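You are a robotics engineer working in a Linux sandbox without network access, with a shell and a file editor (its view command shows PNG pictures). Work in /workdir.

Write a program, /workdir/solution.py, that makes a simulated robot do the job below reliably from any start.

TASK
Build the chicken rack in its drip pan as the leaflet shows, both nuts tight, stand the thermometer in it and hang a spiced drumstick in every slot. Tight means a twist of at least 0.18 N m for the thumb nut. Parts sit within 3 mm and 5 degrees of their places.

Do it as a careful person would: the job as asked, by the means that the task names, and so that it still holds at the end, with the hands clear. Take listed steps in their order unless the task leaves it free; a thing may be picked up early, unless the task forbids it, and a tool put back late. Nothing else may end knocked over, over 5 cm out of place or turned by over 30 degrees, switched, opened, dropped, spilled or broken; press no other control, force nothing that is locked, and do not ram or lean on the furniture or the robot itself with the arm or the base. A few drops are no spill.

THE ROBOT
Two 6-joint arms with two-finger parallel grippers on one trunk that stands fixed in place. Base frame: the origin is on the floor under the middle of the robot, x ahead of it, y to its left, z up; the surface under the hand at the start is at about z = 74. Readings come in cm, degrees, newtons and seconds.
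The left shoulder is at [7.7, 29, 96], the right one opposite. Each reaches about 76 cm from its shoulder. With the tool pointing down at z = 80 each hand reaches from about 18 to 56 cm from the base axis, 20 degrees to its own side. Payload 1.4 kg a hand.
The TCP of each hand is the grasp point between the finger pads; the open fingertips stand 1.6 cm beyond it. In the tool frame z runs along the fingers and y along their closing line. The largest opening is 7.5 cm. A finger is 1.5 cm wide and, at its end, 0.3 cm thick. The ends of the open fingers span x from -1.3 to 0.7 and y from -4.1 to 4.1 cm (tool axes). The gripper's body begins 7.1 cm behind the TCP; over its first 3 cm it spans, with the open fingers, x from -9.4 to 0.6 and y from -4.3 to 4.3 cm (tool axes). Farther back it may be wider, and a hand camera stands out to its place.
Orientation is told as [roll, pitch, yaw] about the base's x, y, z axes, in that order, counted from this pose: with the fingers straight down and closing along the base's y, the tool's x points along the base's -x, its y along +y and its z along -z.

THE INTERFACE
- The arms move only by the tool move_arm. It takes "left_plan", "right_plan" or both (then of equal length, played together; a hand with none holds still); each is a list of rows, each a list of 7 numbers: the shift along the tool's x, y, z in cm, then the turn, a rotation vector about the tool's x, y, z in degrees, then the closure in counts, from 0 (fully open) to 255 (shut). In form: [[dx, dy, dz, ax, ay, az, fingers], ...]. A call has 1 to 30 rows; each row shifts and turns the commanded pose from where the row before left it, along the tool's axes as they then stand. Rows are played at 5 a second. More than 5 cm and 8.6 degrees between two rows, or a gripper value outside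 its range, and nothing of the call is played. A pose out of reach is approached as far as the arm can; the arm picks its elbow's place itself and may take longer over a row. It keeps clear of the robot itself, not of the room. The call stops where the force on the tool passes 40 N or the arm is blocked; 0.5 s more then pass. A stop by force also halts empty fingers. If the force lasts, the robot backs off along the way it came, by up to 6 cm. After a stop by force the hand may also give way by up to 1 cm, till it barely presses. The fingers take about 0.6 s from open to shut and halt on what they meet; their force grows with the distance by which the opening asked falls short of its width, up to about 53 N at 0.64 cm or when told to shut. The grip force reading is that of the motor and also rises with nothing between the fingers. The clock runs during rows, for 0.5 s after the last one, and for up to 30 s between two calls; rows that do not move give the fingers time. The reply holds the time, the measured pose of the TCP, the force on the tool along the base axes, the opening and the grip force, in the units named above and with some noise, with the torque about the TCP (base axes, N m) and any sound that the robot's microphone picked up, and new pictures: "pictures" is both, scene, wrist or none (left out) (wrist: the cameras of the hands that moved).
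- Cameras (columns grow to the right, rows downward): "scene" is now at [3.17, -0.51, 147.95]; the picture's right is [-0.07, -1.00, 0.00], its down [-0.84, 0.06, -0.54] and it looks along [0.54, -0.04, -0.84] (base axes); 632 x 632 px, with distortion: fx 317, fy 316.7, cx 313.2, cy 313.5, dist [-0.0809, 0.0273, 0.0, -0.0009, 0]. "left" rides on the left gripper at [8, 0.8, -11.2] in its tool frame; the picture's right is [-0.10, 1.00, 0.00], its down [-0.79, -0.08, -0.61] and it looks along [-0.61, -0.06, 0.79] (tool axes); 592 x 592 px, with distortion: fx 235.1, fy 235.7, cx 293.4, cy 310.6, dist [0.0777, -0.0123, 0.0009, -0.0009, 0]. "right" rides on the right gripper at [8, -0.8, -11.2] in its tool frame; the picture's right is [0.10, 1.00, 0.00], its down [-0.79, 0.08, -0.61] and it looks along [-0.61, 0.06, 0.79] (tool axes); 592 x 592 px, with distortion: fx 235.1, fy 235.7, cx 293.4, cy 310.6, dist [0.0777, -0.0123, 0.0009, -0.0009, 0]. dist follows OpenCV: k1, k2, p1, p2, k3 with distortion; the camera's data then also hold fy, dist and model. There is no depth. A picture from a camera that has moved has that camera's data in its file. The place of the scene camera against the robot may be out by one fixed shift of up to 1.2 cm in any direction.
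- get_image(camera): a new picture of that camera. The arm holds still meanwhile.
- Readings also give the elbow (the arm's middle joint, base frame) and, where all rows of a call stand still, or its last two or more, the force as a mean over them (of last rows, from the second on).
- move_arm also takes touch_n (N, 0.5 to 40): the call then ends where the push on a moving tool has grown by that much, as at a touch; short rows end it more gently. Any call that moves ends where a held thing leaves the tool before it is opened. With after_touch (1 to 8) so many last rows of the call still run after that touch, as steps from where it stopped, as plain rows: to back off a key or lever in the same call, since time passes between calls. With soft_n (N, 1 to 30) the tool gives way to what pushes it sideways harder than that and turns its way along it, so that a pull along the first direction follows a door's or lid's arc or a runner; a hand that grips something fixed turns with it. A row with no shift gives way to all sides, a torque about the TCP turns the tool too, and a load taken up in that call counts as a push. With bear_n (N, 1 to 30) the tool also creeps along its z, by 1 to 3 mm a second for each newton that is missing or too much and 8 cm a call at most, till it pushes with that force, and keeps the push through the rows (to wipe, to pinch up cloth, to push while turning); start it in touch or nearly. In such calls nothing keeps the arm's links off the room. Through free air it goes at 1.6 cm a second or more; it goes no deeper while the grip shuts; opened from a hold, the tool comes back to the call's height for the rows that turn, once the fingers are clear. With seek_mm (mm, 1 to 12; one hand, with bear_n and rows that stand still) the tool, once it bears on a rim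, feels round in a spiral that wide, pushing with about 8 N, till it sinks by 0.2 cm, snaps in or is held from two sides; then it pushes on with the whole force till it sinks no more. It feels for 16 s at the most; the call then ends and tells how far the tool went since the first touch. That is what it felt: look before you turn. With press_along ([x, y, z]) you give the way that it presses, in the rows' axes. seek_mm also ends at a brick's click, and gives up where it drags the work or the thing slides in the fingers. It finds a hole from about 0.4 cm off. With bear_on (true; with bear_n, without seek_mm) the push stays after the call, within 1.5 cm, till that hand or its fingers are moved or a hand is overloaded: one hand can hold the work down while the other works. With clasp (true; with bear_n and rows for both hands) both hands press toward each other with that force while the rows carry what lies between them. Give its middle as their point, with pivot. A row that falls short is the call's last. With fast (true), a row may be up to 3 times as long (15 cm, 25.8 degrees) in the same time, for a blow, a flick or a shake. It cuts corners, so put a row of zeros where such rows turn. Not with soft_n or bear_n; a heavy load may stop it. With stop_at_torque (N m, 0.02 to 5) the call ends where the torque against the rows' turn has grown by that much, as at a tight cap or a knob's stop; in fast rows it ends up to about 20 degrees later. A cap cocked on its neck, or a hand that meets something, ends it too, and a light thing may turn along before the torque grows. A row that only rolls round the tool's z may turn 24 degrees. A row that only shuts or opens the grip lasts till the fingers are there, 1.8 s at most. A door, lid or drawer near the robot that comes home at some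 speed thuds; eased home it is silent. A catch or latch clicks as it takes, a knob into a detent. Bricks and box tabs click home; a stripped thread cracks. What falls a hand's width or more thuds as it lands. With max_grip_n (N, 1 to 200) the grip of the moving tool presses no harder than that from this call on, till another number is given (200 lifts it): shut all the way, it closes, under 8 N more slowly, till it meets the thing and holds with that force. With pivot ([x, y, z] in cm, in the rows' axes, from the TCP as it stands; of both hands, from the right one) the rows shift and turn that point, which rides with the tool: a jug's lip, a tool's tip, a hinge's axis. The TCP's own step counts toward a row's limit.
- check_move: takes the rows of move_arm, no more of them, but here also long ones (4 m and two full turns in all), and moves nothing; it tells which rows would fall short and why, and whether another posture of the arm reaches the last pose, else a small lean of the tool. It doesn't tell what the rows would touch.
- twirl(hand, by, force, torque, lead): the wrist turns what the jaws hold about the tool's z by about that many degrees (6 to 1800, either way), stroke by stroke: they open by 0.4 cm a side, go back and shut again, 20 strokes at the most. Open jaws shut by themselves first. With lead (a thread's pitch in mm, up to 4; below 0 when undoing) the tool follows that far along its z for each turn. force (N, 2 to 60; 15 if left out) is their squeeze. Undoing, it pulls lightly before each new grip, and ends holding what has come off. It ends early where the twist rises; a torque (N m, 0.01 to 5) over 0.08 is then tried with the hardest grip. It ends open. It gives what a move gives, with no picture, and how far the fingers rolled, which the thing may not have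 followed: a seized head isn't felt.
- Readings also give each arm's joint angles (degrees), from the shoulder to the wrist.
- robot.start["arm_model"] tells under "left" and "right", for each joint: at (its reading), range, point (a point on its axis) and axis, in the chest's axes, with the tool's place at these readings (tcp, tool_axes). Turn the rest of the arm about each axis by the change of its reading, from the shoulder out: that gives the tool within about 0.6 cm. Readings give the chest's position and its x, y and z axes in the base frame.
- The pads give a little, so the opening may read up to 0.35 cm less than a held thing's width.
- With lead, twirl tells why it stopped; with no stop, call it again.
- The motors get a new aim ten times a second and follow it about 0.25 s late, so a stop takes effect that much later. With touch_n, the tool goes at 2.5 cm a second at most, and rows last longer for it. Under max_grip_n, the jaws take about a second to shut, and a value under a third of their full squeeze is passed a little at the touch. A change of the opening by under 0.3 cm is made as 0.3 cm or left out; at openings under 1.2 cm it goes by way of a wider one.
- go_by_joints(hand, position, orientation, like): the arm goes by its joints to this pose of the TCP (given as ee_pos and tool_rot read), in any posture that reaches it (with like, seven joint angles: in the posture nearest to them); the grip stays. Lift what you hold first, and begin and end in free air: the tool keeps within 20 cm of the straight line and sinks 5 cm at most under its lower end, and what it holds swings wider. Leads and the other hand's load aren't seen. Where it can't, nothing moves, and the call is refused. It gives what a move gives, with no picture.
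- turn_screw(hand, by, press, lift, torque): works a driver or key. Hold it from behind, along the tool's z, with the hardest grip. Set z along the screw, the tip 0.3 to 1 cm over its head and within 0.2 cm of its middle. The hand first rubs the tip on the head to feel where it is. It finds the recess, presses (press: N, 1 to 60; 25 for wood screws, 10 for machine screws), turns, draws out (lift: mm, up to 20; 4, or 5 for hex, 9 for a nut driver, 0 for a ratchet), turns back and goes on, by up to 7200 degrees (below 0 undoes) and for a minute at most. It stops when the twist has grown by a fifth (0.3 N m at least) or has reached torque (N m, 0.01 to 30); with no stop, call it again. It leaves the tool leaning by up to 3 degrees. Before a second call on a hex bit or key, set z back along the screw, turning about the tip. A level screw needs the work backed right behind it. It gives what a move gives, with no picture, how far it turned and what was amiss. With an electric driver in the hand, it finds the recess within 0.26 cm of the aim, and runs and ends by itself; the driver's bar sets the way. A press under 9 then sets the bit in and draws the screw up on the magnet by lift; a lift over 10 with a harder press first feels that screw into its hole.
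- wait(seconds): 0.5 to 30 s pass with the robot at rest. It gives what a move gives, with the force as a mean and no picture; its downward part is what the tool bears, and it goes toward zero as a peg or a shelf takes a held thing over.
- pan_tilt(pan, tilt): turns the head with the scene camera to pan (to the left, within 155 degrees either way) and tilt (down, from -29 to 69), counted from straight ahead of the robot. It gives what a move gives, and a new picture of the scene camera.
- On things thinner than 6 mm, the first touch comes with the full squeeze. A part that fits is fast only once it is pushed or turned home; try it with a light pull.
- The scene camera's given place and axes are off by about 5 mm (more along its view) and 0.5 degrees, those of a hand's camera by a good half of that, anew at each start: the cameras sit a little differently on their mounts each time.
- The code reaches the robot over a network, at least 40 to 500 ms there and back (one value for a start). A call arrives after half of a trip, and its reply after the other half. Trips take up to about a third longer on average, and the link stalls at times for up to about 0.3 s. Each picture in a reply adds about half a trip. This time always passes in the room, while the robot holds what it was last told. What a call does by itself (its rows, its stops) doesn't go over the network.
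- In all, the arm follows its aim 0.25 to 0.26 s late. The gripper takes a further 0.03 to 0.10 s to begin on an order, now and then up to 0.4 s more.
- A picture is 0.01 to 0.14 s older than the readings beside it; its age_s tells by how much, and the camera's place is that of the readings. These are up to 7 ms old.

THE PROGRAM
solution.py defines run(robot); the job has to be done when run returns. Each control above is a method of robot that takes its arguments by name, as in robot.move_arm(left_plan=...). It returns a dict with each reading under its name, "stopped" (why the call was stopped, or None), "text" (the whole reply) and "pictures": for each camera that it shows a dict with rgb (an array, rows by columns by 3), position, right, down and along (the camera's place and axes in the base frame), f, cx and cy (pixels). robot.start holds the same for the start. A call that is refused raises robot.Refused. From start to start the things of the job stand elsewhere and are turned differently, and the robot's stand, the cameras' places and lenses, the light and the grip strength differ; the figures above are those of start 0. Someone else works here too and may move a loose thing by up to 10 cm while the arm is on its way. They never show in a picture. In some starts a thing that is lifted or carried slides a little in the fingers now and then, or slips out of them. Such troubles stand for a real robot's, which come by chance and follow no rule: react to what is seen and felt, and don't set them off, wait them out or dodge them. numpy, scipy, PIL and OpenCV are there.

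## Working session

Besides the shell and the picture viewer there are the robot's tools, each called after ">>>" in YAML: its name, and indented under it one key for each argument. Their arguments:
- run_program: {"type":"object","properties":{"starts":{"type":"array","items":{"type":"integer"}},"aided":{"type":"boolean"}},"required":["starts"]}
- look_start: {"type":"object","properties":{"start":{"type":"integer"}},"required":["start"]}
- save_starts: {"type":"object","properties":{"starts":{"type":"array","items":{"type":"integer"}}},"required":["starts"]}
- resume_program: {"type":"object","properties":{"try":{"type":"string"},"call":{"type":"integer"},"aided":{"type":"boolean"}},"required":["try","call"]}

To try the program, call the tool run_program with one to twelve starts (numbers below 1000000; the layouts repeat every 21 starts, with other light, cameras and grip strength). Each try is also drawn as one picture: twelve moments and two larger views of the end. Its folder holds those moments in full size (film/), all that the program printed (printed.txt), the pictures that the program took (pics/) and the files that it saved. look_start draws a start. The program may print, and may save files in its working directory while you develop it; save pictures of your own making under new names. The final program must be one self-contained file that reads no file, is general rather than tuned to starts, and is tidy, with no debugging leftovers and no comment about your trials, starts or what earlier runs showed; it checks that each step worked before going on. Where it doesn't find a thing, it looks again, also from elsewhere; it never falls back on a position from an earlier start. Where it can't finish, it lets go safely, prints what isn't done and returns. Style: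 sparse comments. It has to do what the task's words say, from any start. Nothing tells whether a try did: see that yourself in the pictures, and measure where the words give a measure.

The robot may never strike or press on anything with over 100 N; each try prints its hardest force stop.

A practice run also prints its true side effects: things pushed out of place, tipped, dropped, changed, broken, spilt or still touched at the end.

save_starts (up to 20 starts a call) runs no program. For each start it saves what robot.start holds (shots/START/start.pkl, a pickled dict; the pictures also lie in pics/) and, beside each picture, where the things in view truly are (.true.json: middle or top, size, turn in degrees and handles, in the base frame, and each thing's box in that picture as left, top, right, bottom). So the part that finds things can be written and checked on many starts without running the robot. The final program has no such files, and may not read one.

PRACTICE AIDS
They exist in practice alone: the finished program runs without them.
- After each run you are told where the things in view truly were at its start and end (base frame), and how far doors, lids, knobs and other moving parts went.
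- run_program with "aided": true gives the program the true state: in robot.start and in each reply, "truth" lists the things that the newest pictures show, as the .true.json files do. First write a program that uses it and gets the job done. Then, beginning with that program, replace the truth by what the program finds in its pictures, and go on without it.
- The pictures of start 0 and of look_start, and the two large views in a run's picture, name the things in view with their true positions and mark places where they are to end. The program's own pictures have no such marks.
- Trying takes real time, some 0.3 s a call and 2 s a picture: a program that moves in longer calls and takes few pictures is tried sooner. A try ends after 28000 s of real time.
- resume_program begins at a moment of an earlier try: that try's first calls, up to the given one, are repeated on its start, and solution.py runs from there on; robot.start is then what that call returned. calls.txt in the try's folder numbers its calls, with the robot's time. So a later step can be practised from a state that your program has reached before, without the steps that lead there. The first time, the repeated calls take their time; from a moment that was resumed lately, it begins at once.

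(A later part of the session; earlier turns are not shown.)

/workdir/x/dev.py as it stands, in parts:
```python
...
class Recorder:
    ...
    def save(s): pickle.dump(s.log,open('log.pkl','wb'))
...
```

View /workdir/v/b.png

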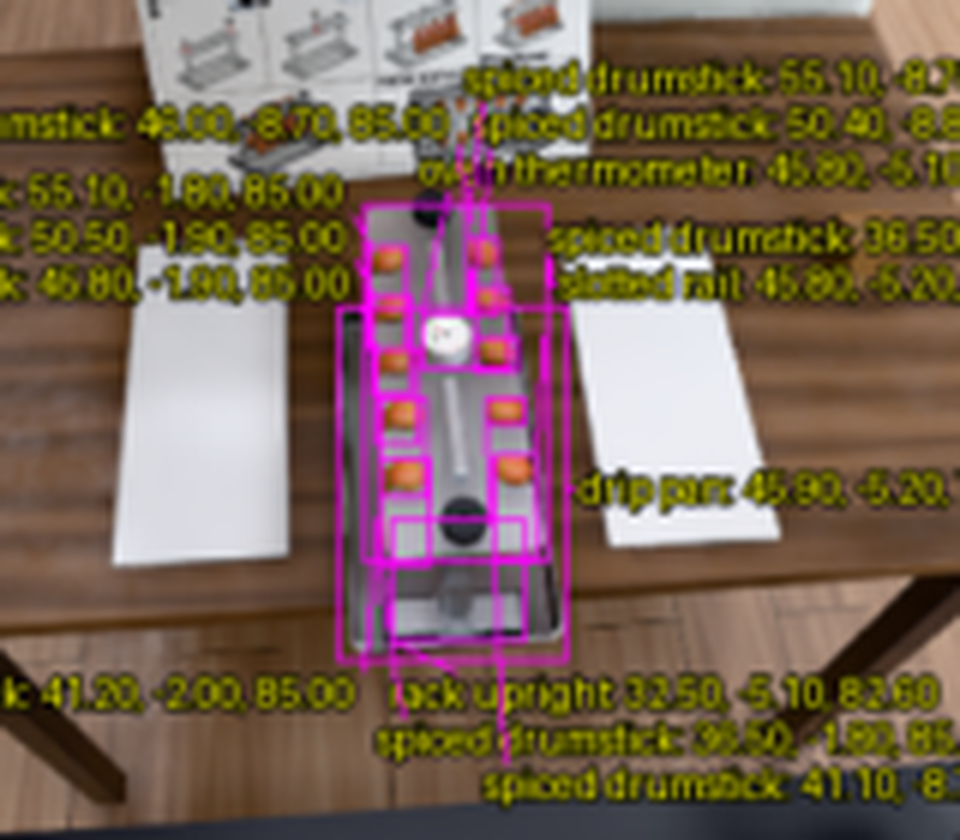

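View /workdir/v/a.png

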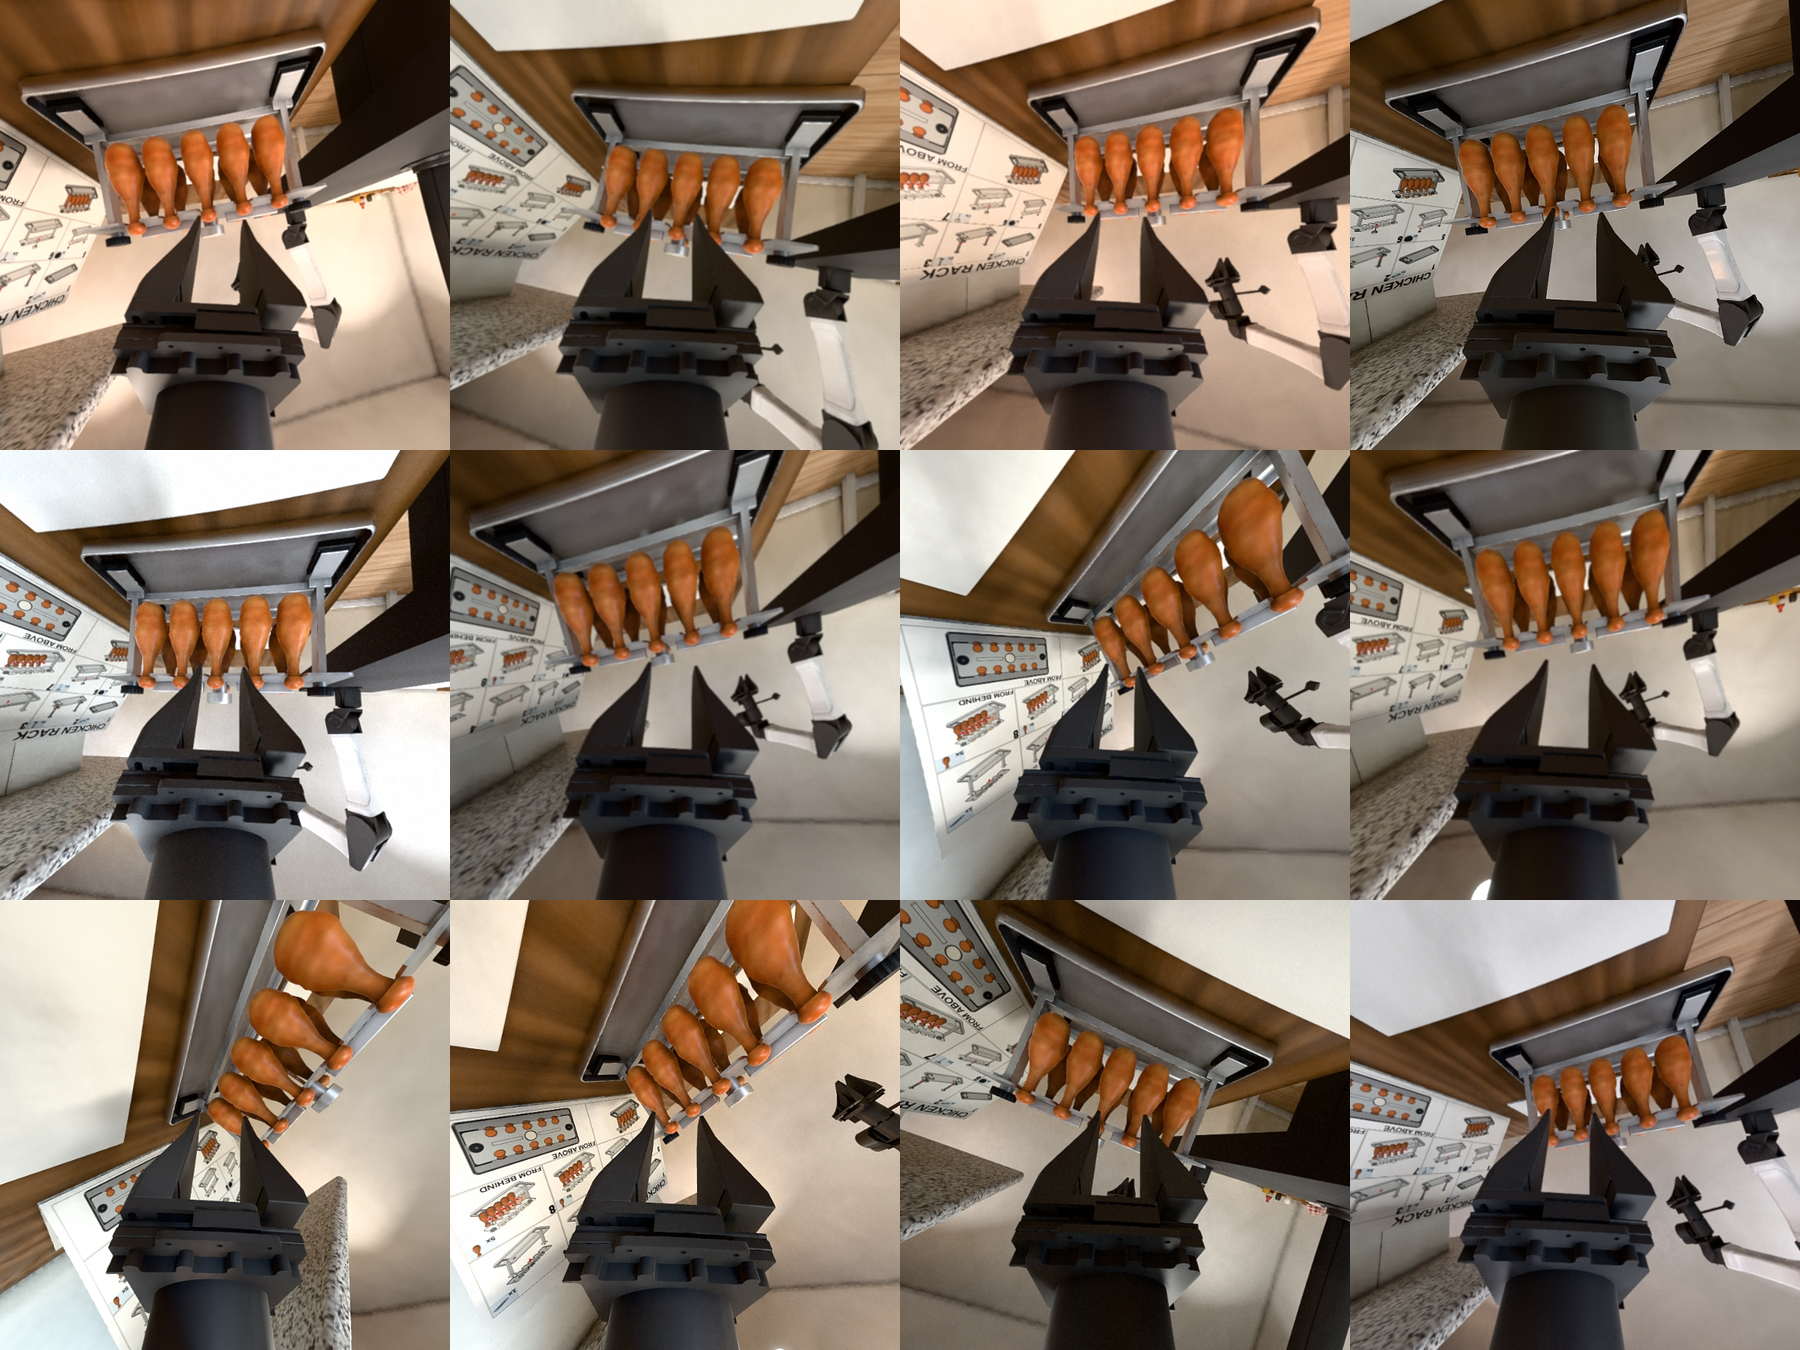

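```bash
cd /workdir && v/py - <<'E'
from PIL import Image
import glob,os
S=Image.new('RGB',(6*300,2*510))
for k,s in enumerate(range(187,199)):
    im=Image.open(sorted(glob.glob(f'runs/049_start{s}/film/*'))[-1]); w=im.size[0]/632
    S.paste(im.crop([int(v*w) for v in (265,210,385,414)]).resize((300,510),Image.LANCZOS),(300*(k%6),510*(k//6)))
S.save('v/a.png');print(im.size)
E
sed -n 300,306p runs/049_start189/calls.txt | cut -c1-300; cat runs/049_start187/pics/1005_right.json | head -c 600
```

```text
(640, 400)
300 603.2 s move_arm
301 604.6 s move_arm
302 605.9 s move_arm
303 607.3 s move_arm
304 608.8 s move_arm
305 613.7 s move_arm
306 614.8 s move_arm
{"position": [41.69, -28.09, 94.02], "right": [-0.9705, -0.1819, 0.1585], "down": [0.1528, 0.045, 0.9873], "along": [-0.1867, 0.9823, -0.0158], "f": 235.1, "cx": 293.4, "cy": 310.6, "fy": 235.7, "dist": [0.0777, -0.0123, 0.0009, -0.0009, 0], "model": "radial", "age_s": 0.116}
```

View /workdir/v/a.png

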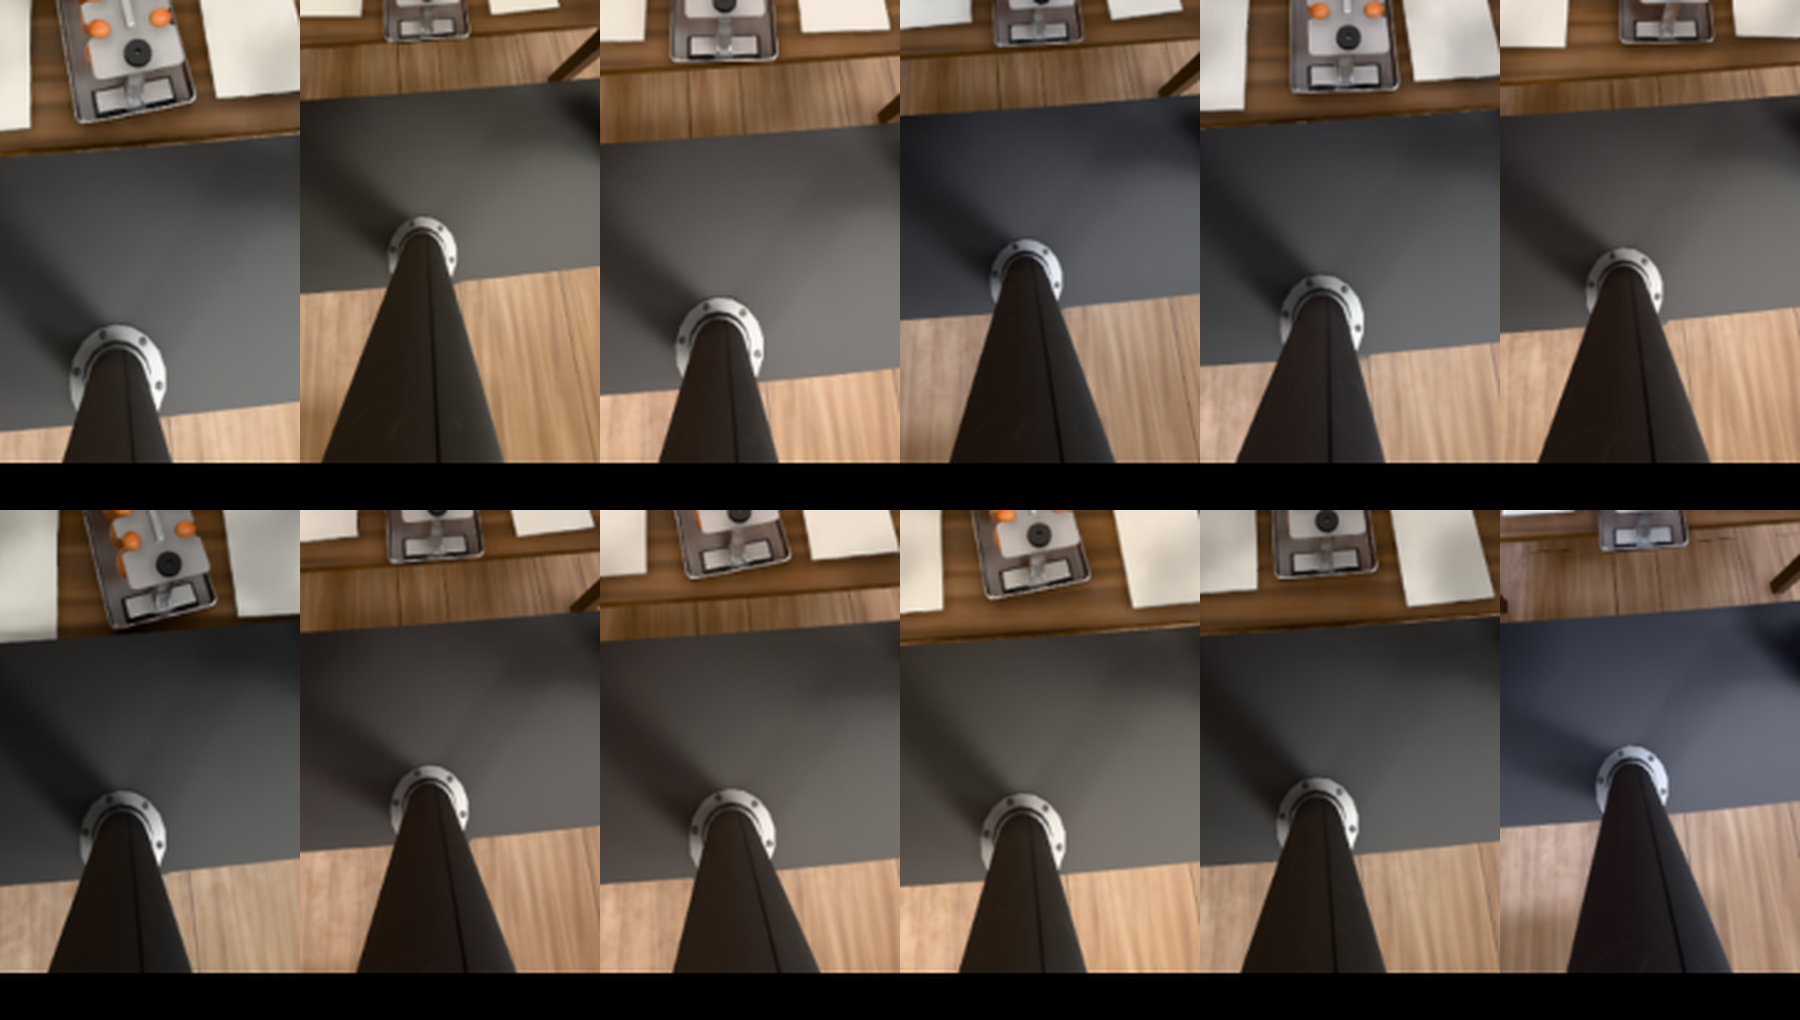

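```bash
cd /workdir && v/py - <<'E'
from PIL import Image
import glob,os
S=Image.new('RGB',(6*300,2*500))
for k,s in enumerate(range(187,199)):
    im=Image.open(sorted(glob.glob(f'runs/049_start{s}/film/*'))[-1])
    S.paste(im.crop((288,140,363,265)).resize((300,500),Image.LANCZOS),(300*(k%6),500*(k//6)))
S.save('v/a.png')
E
```

```text
(no output)
```

View /workdir/v/a.png

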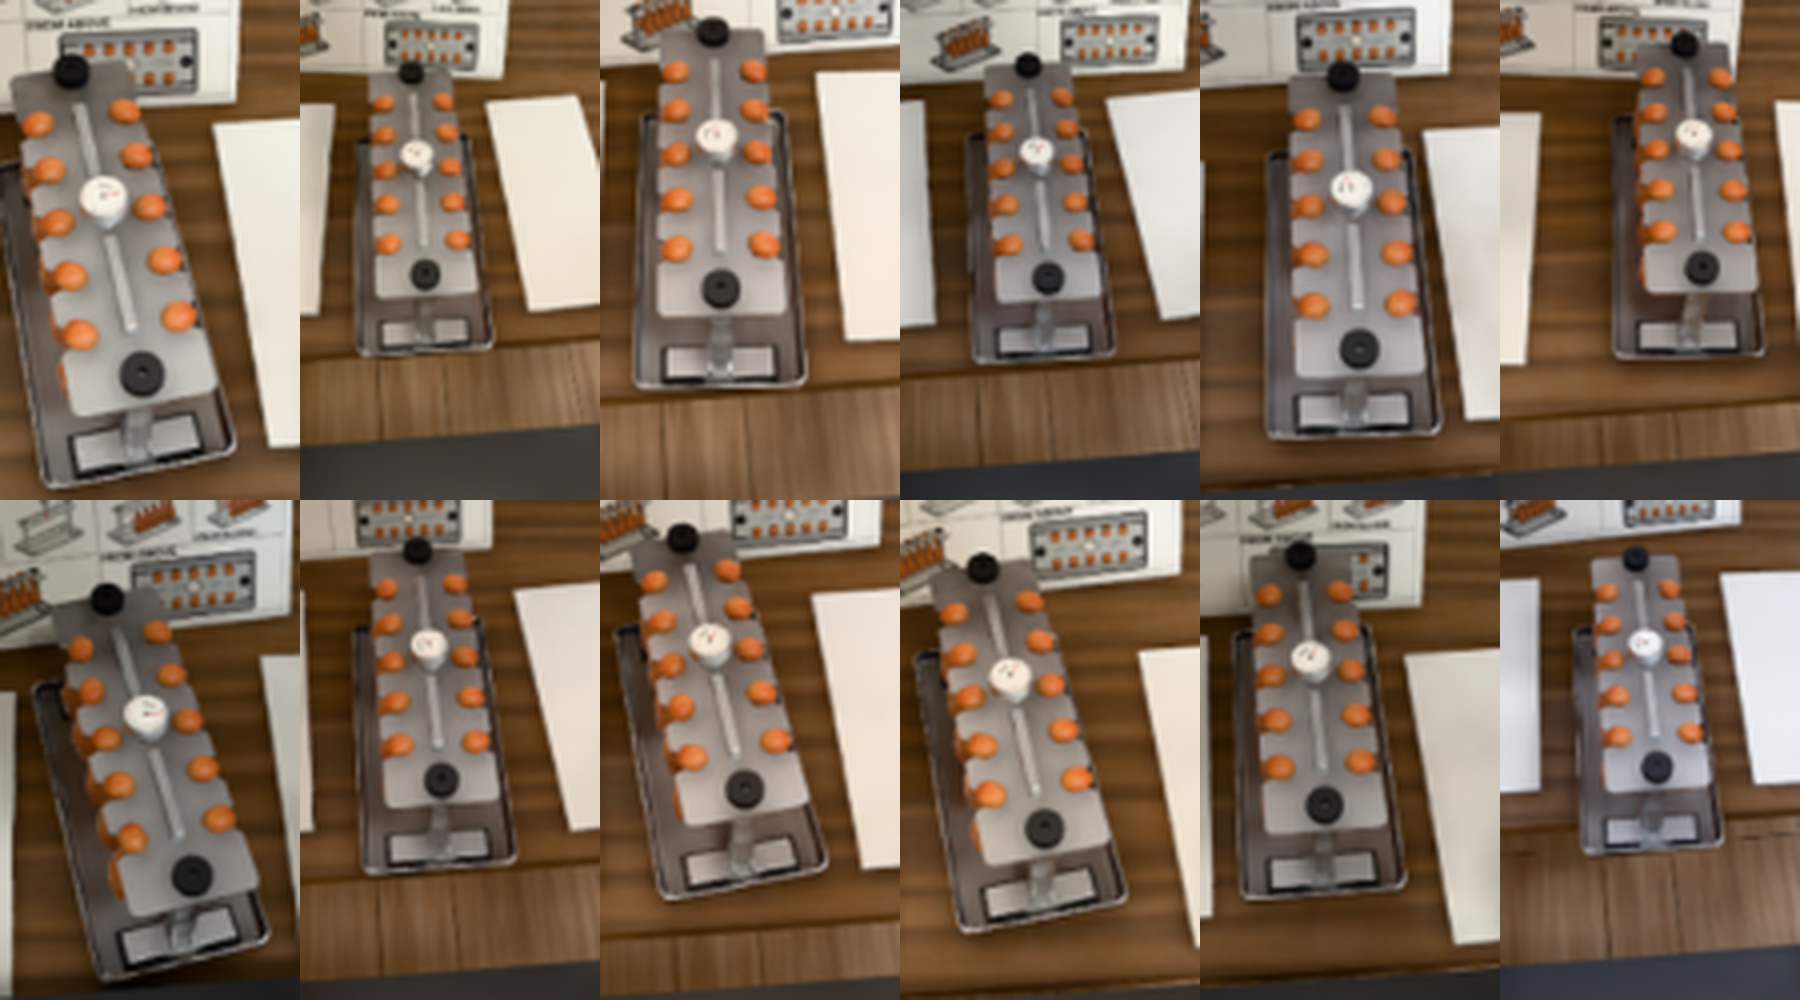

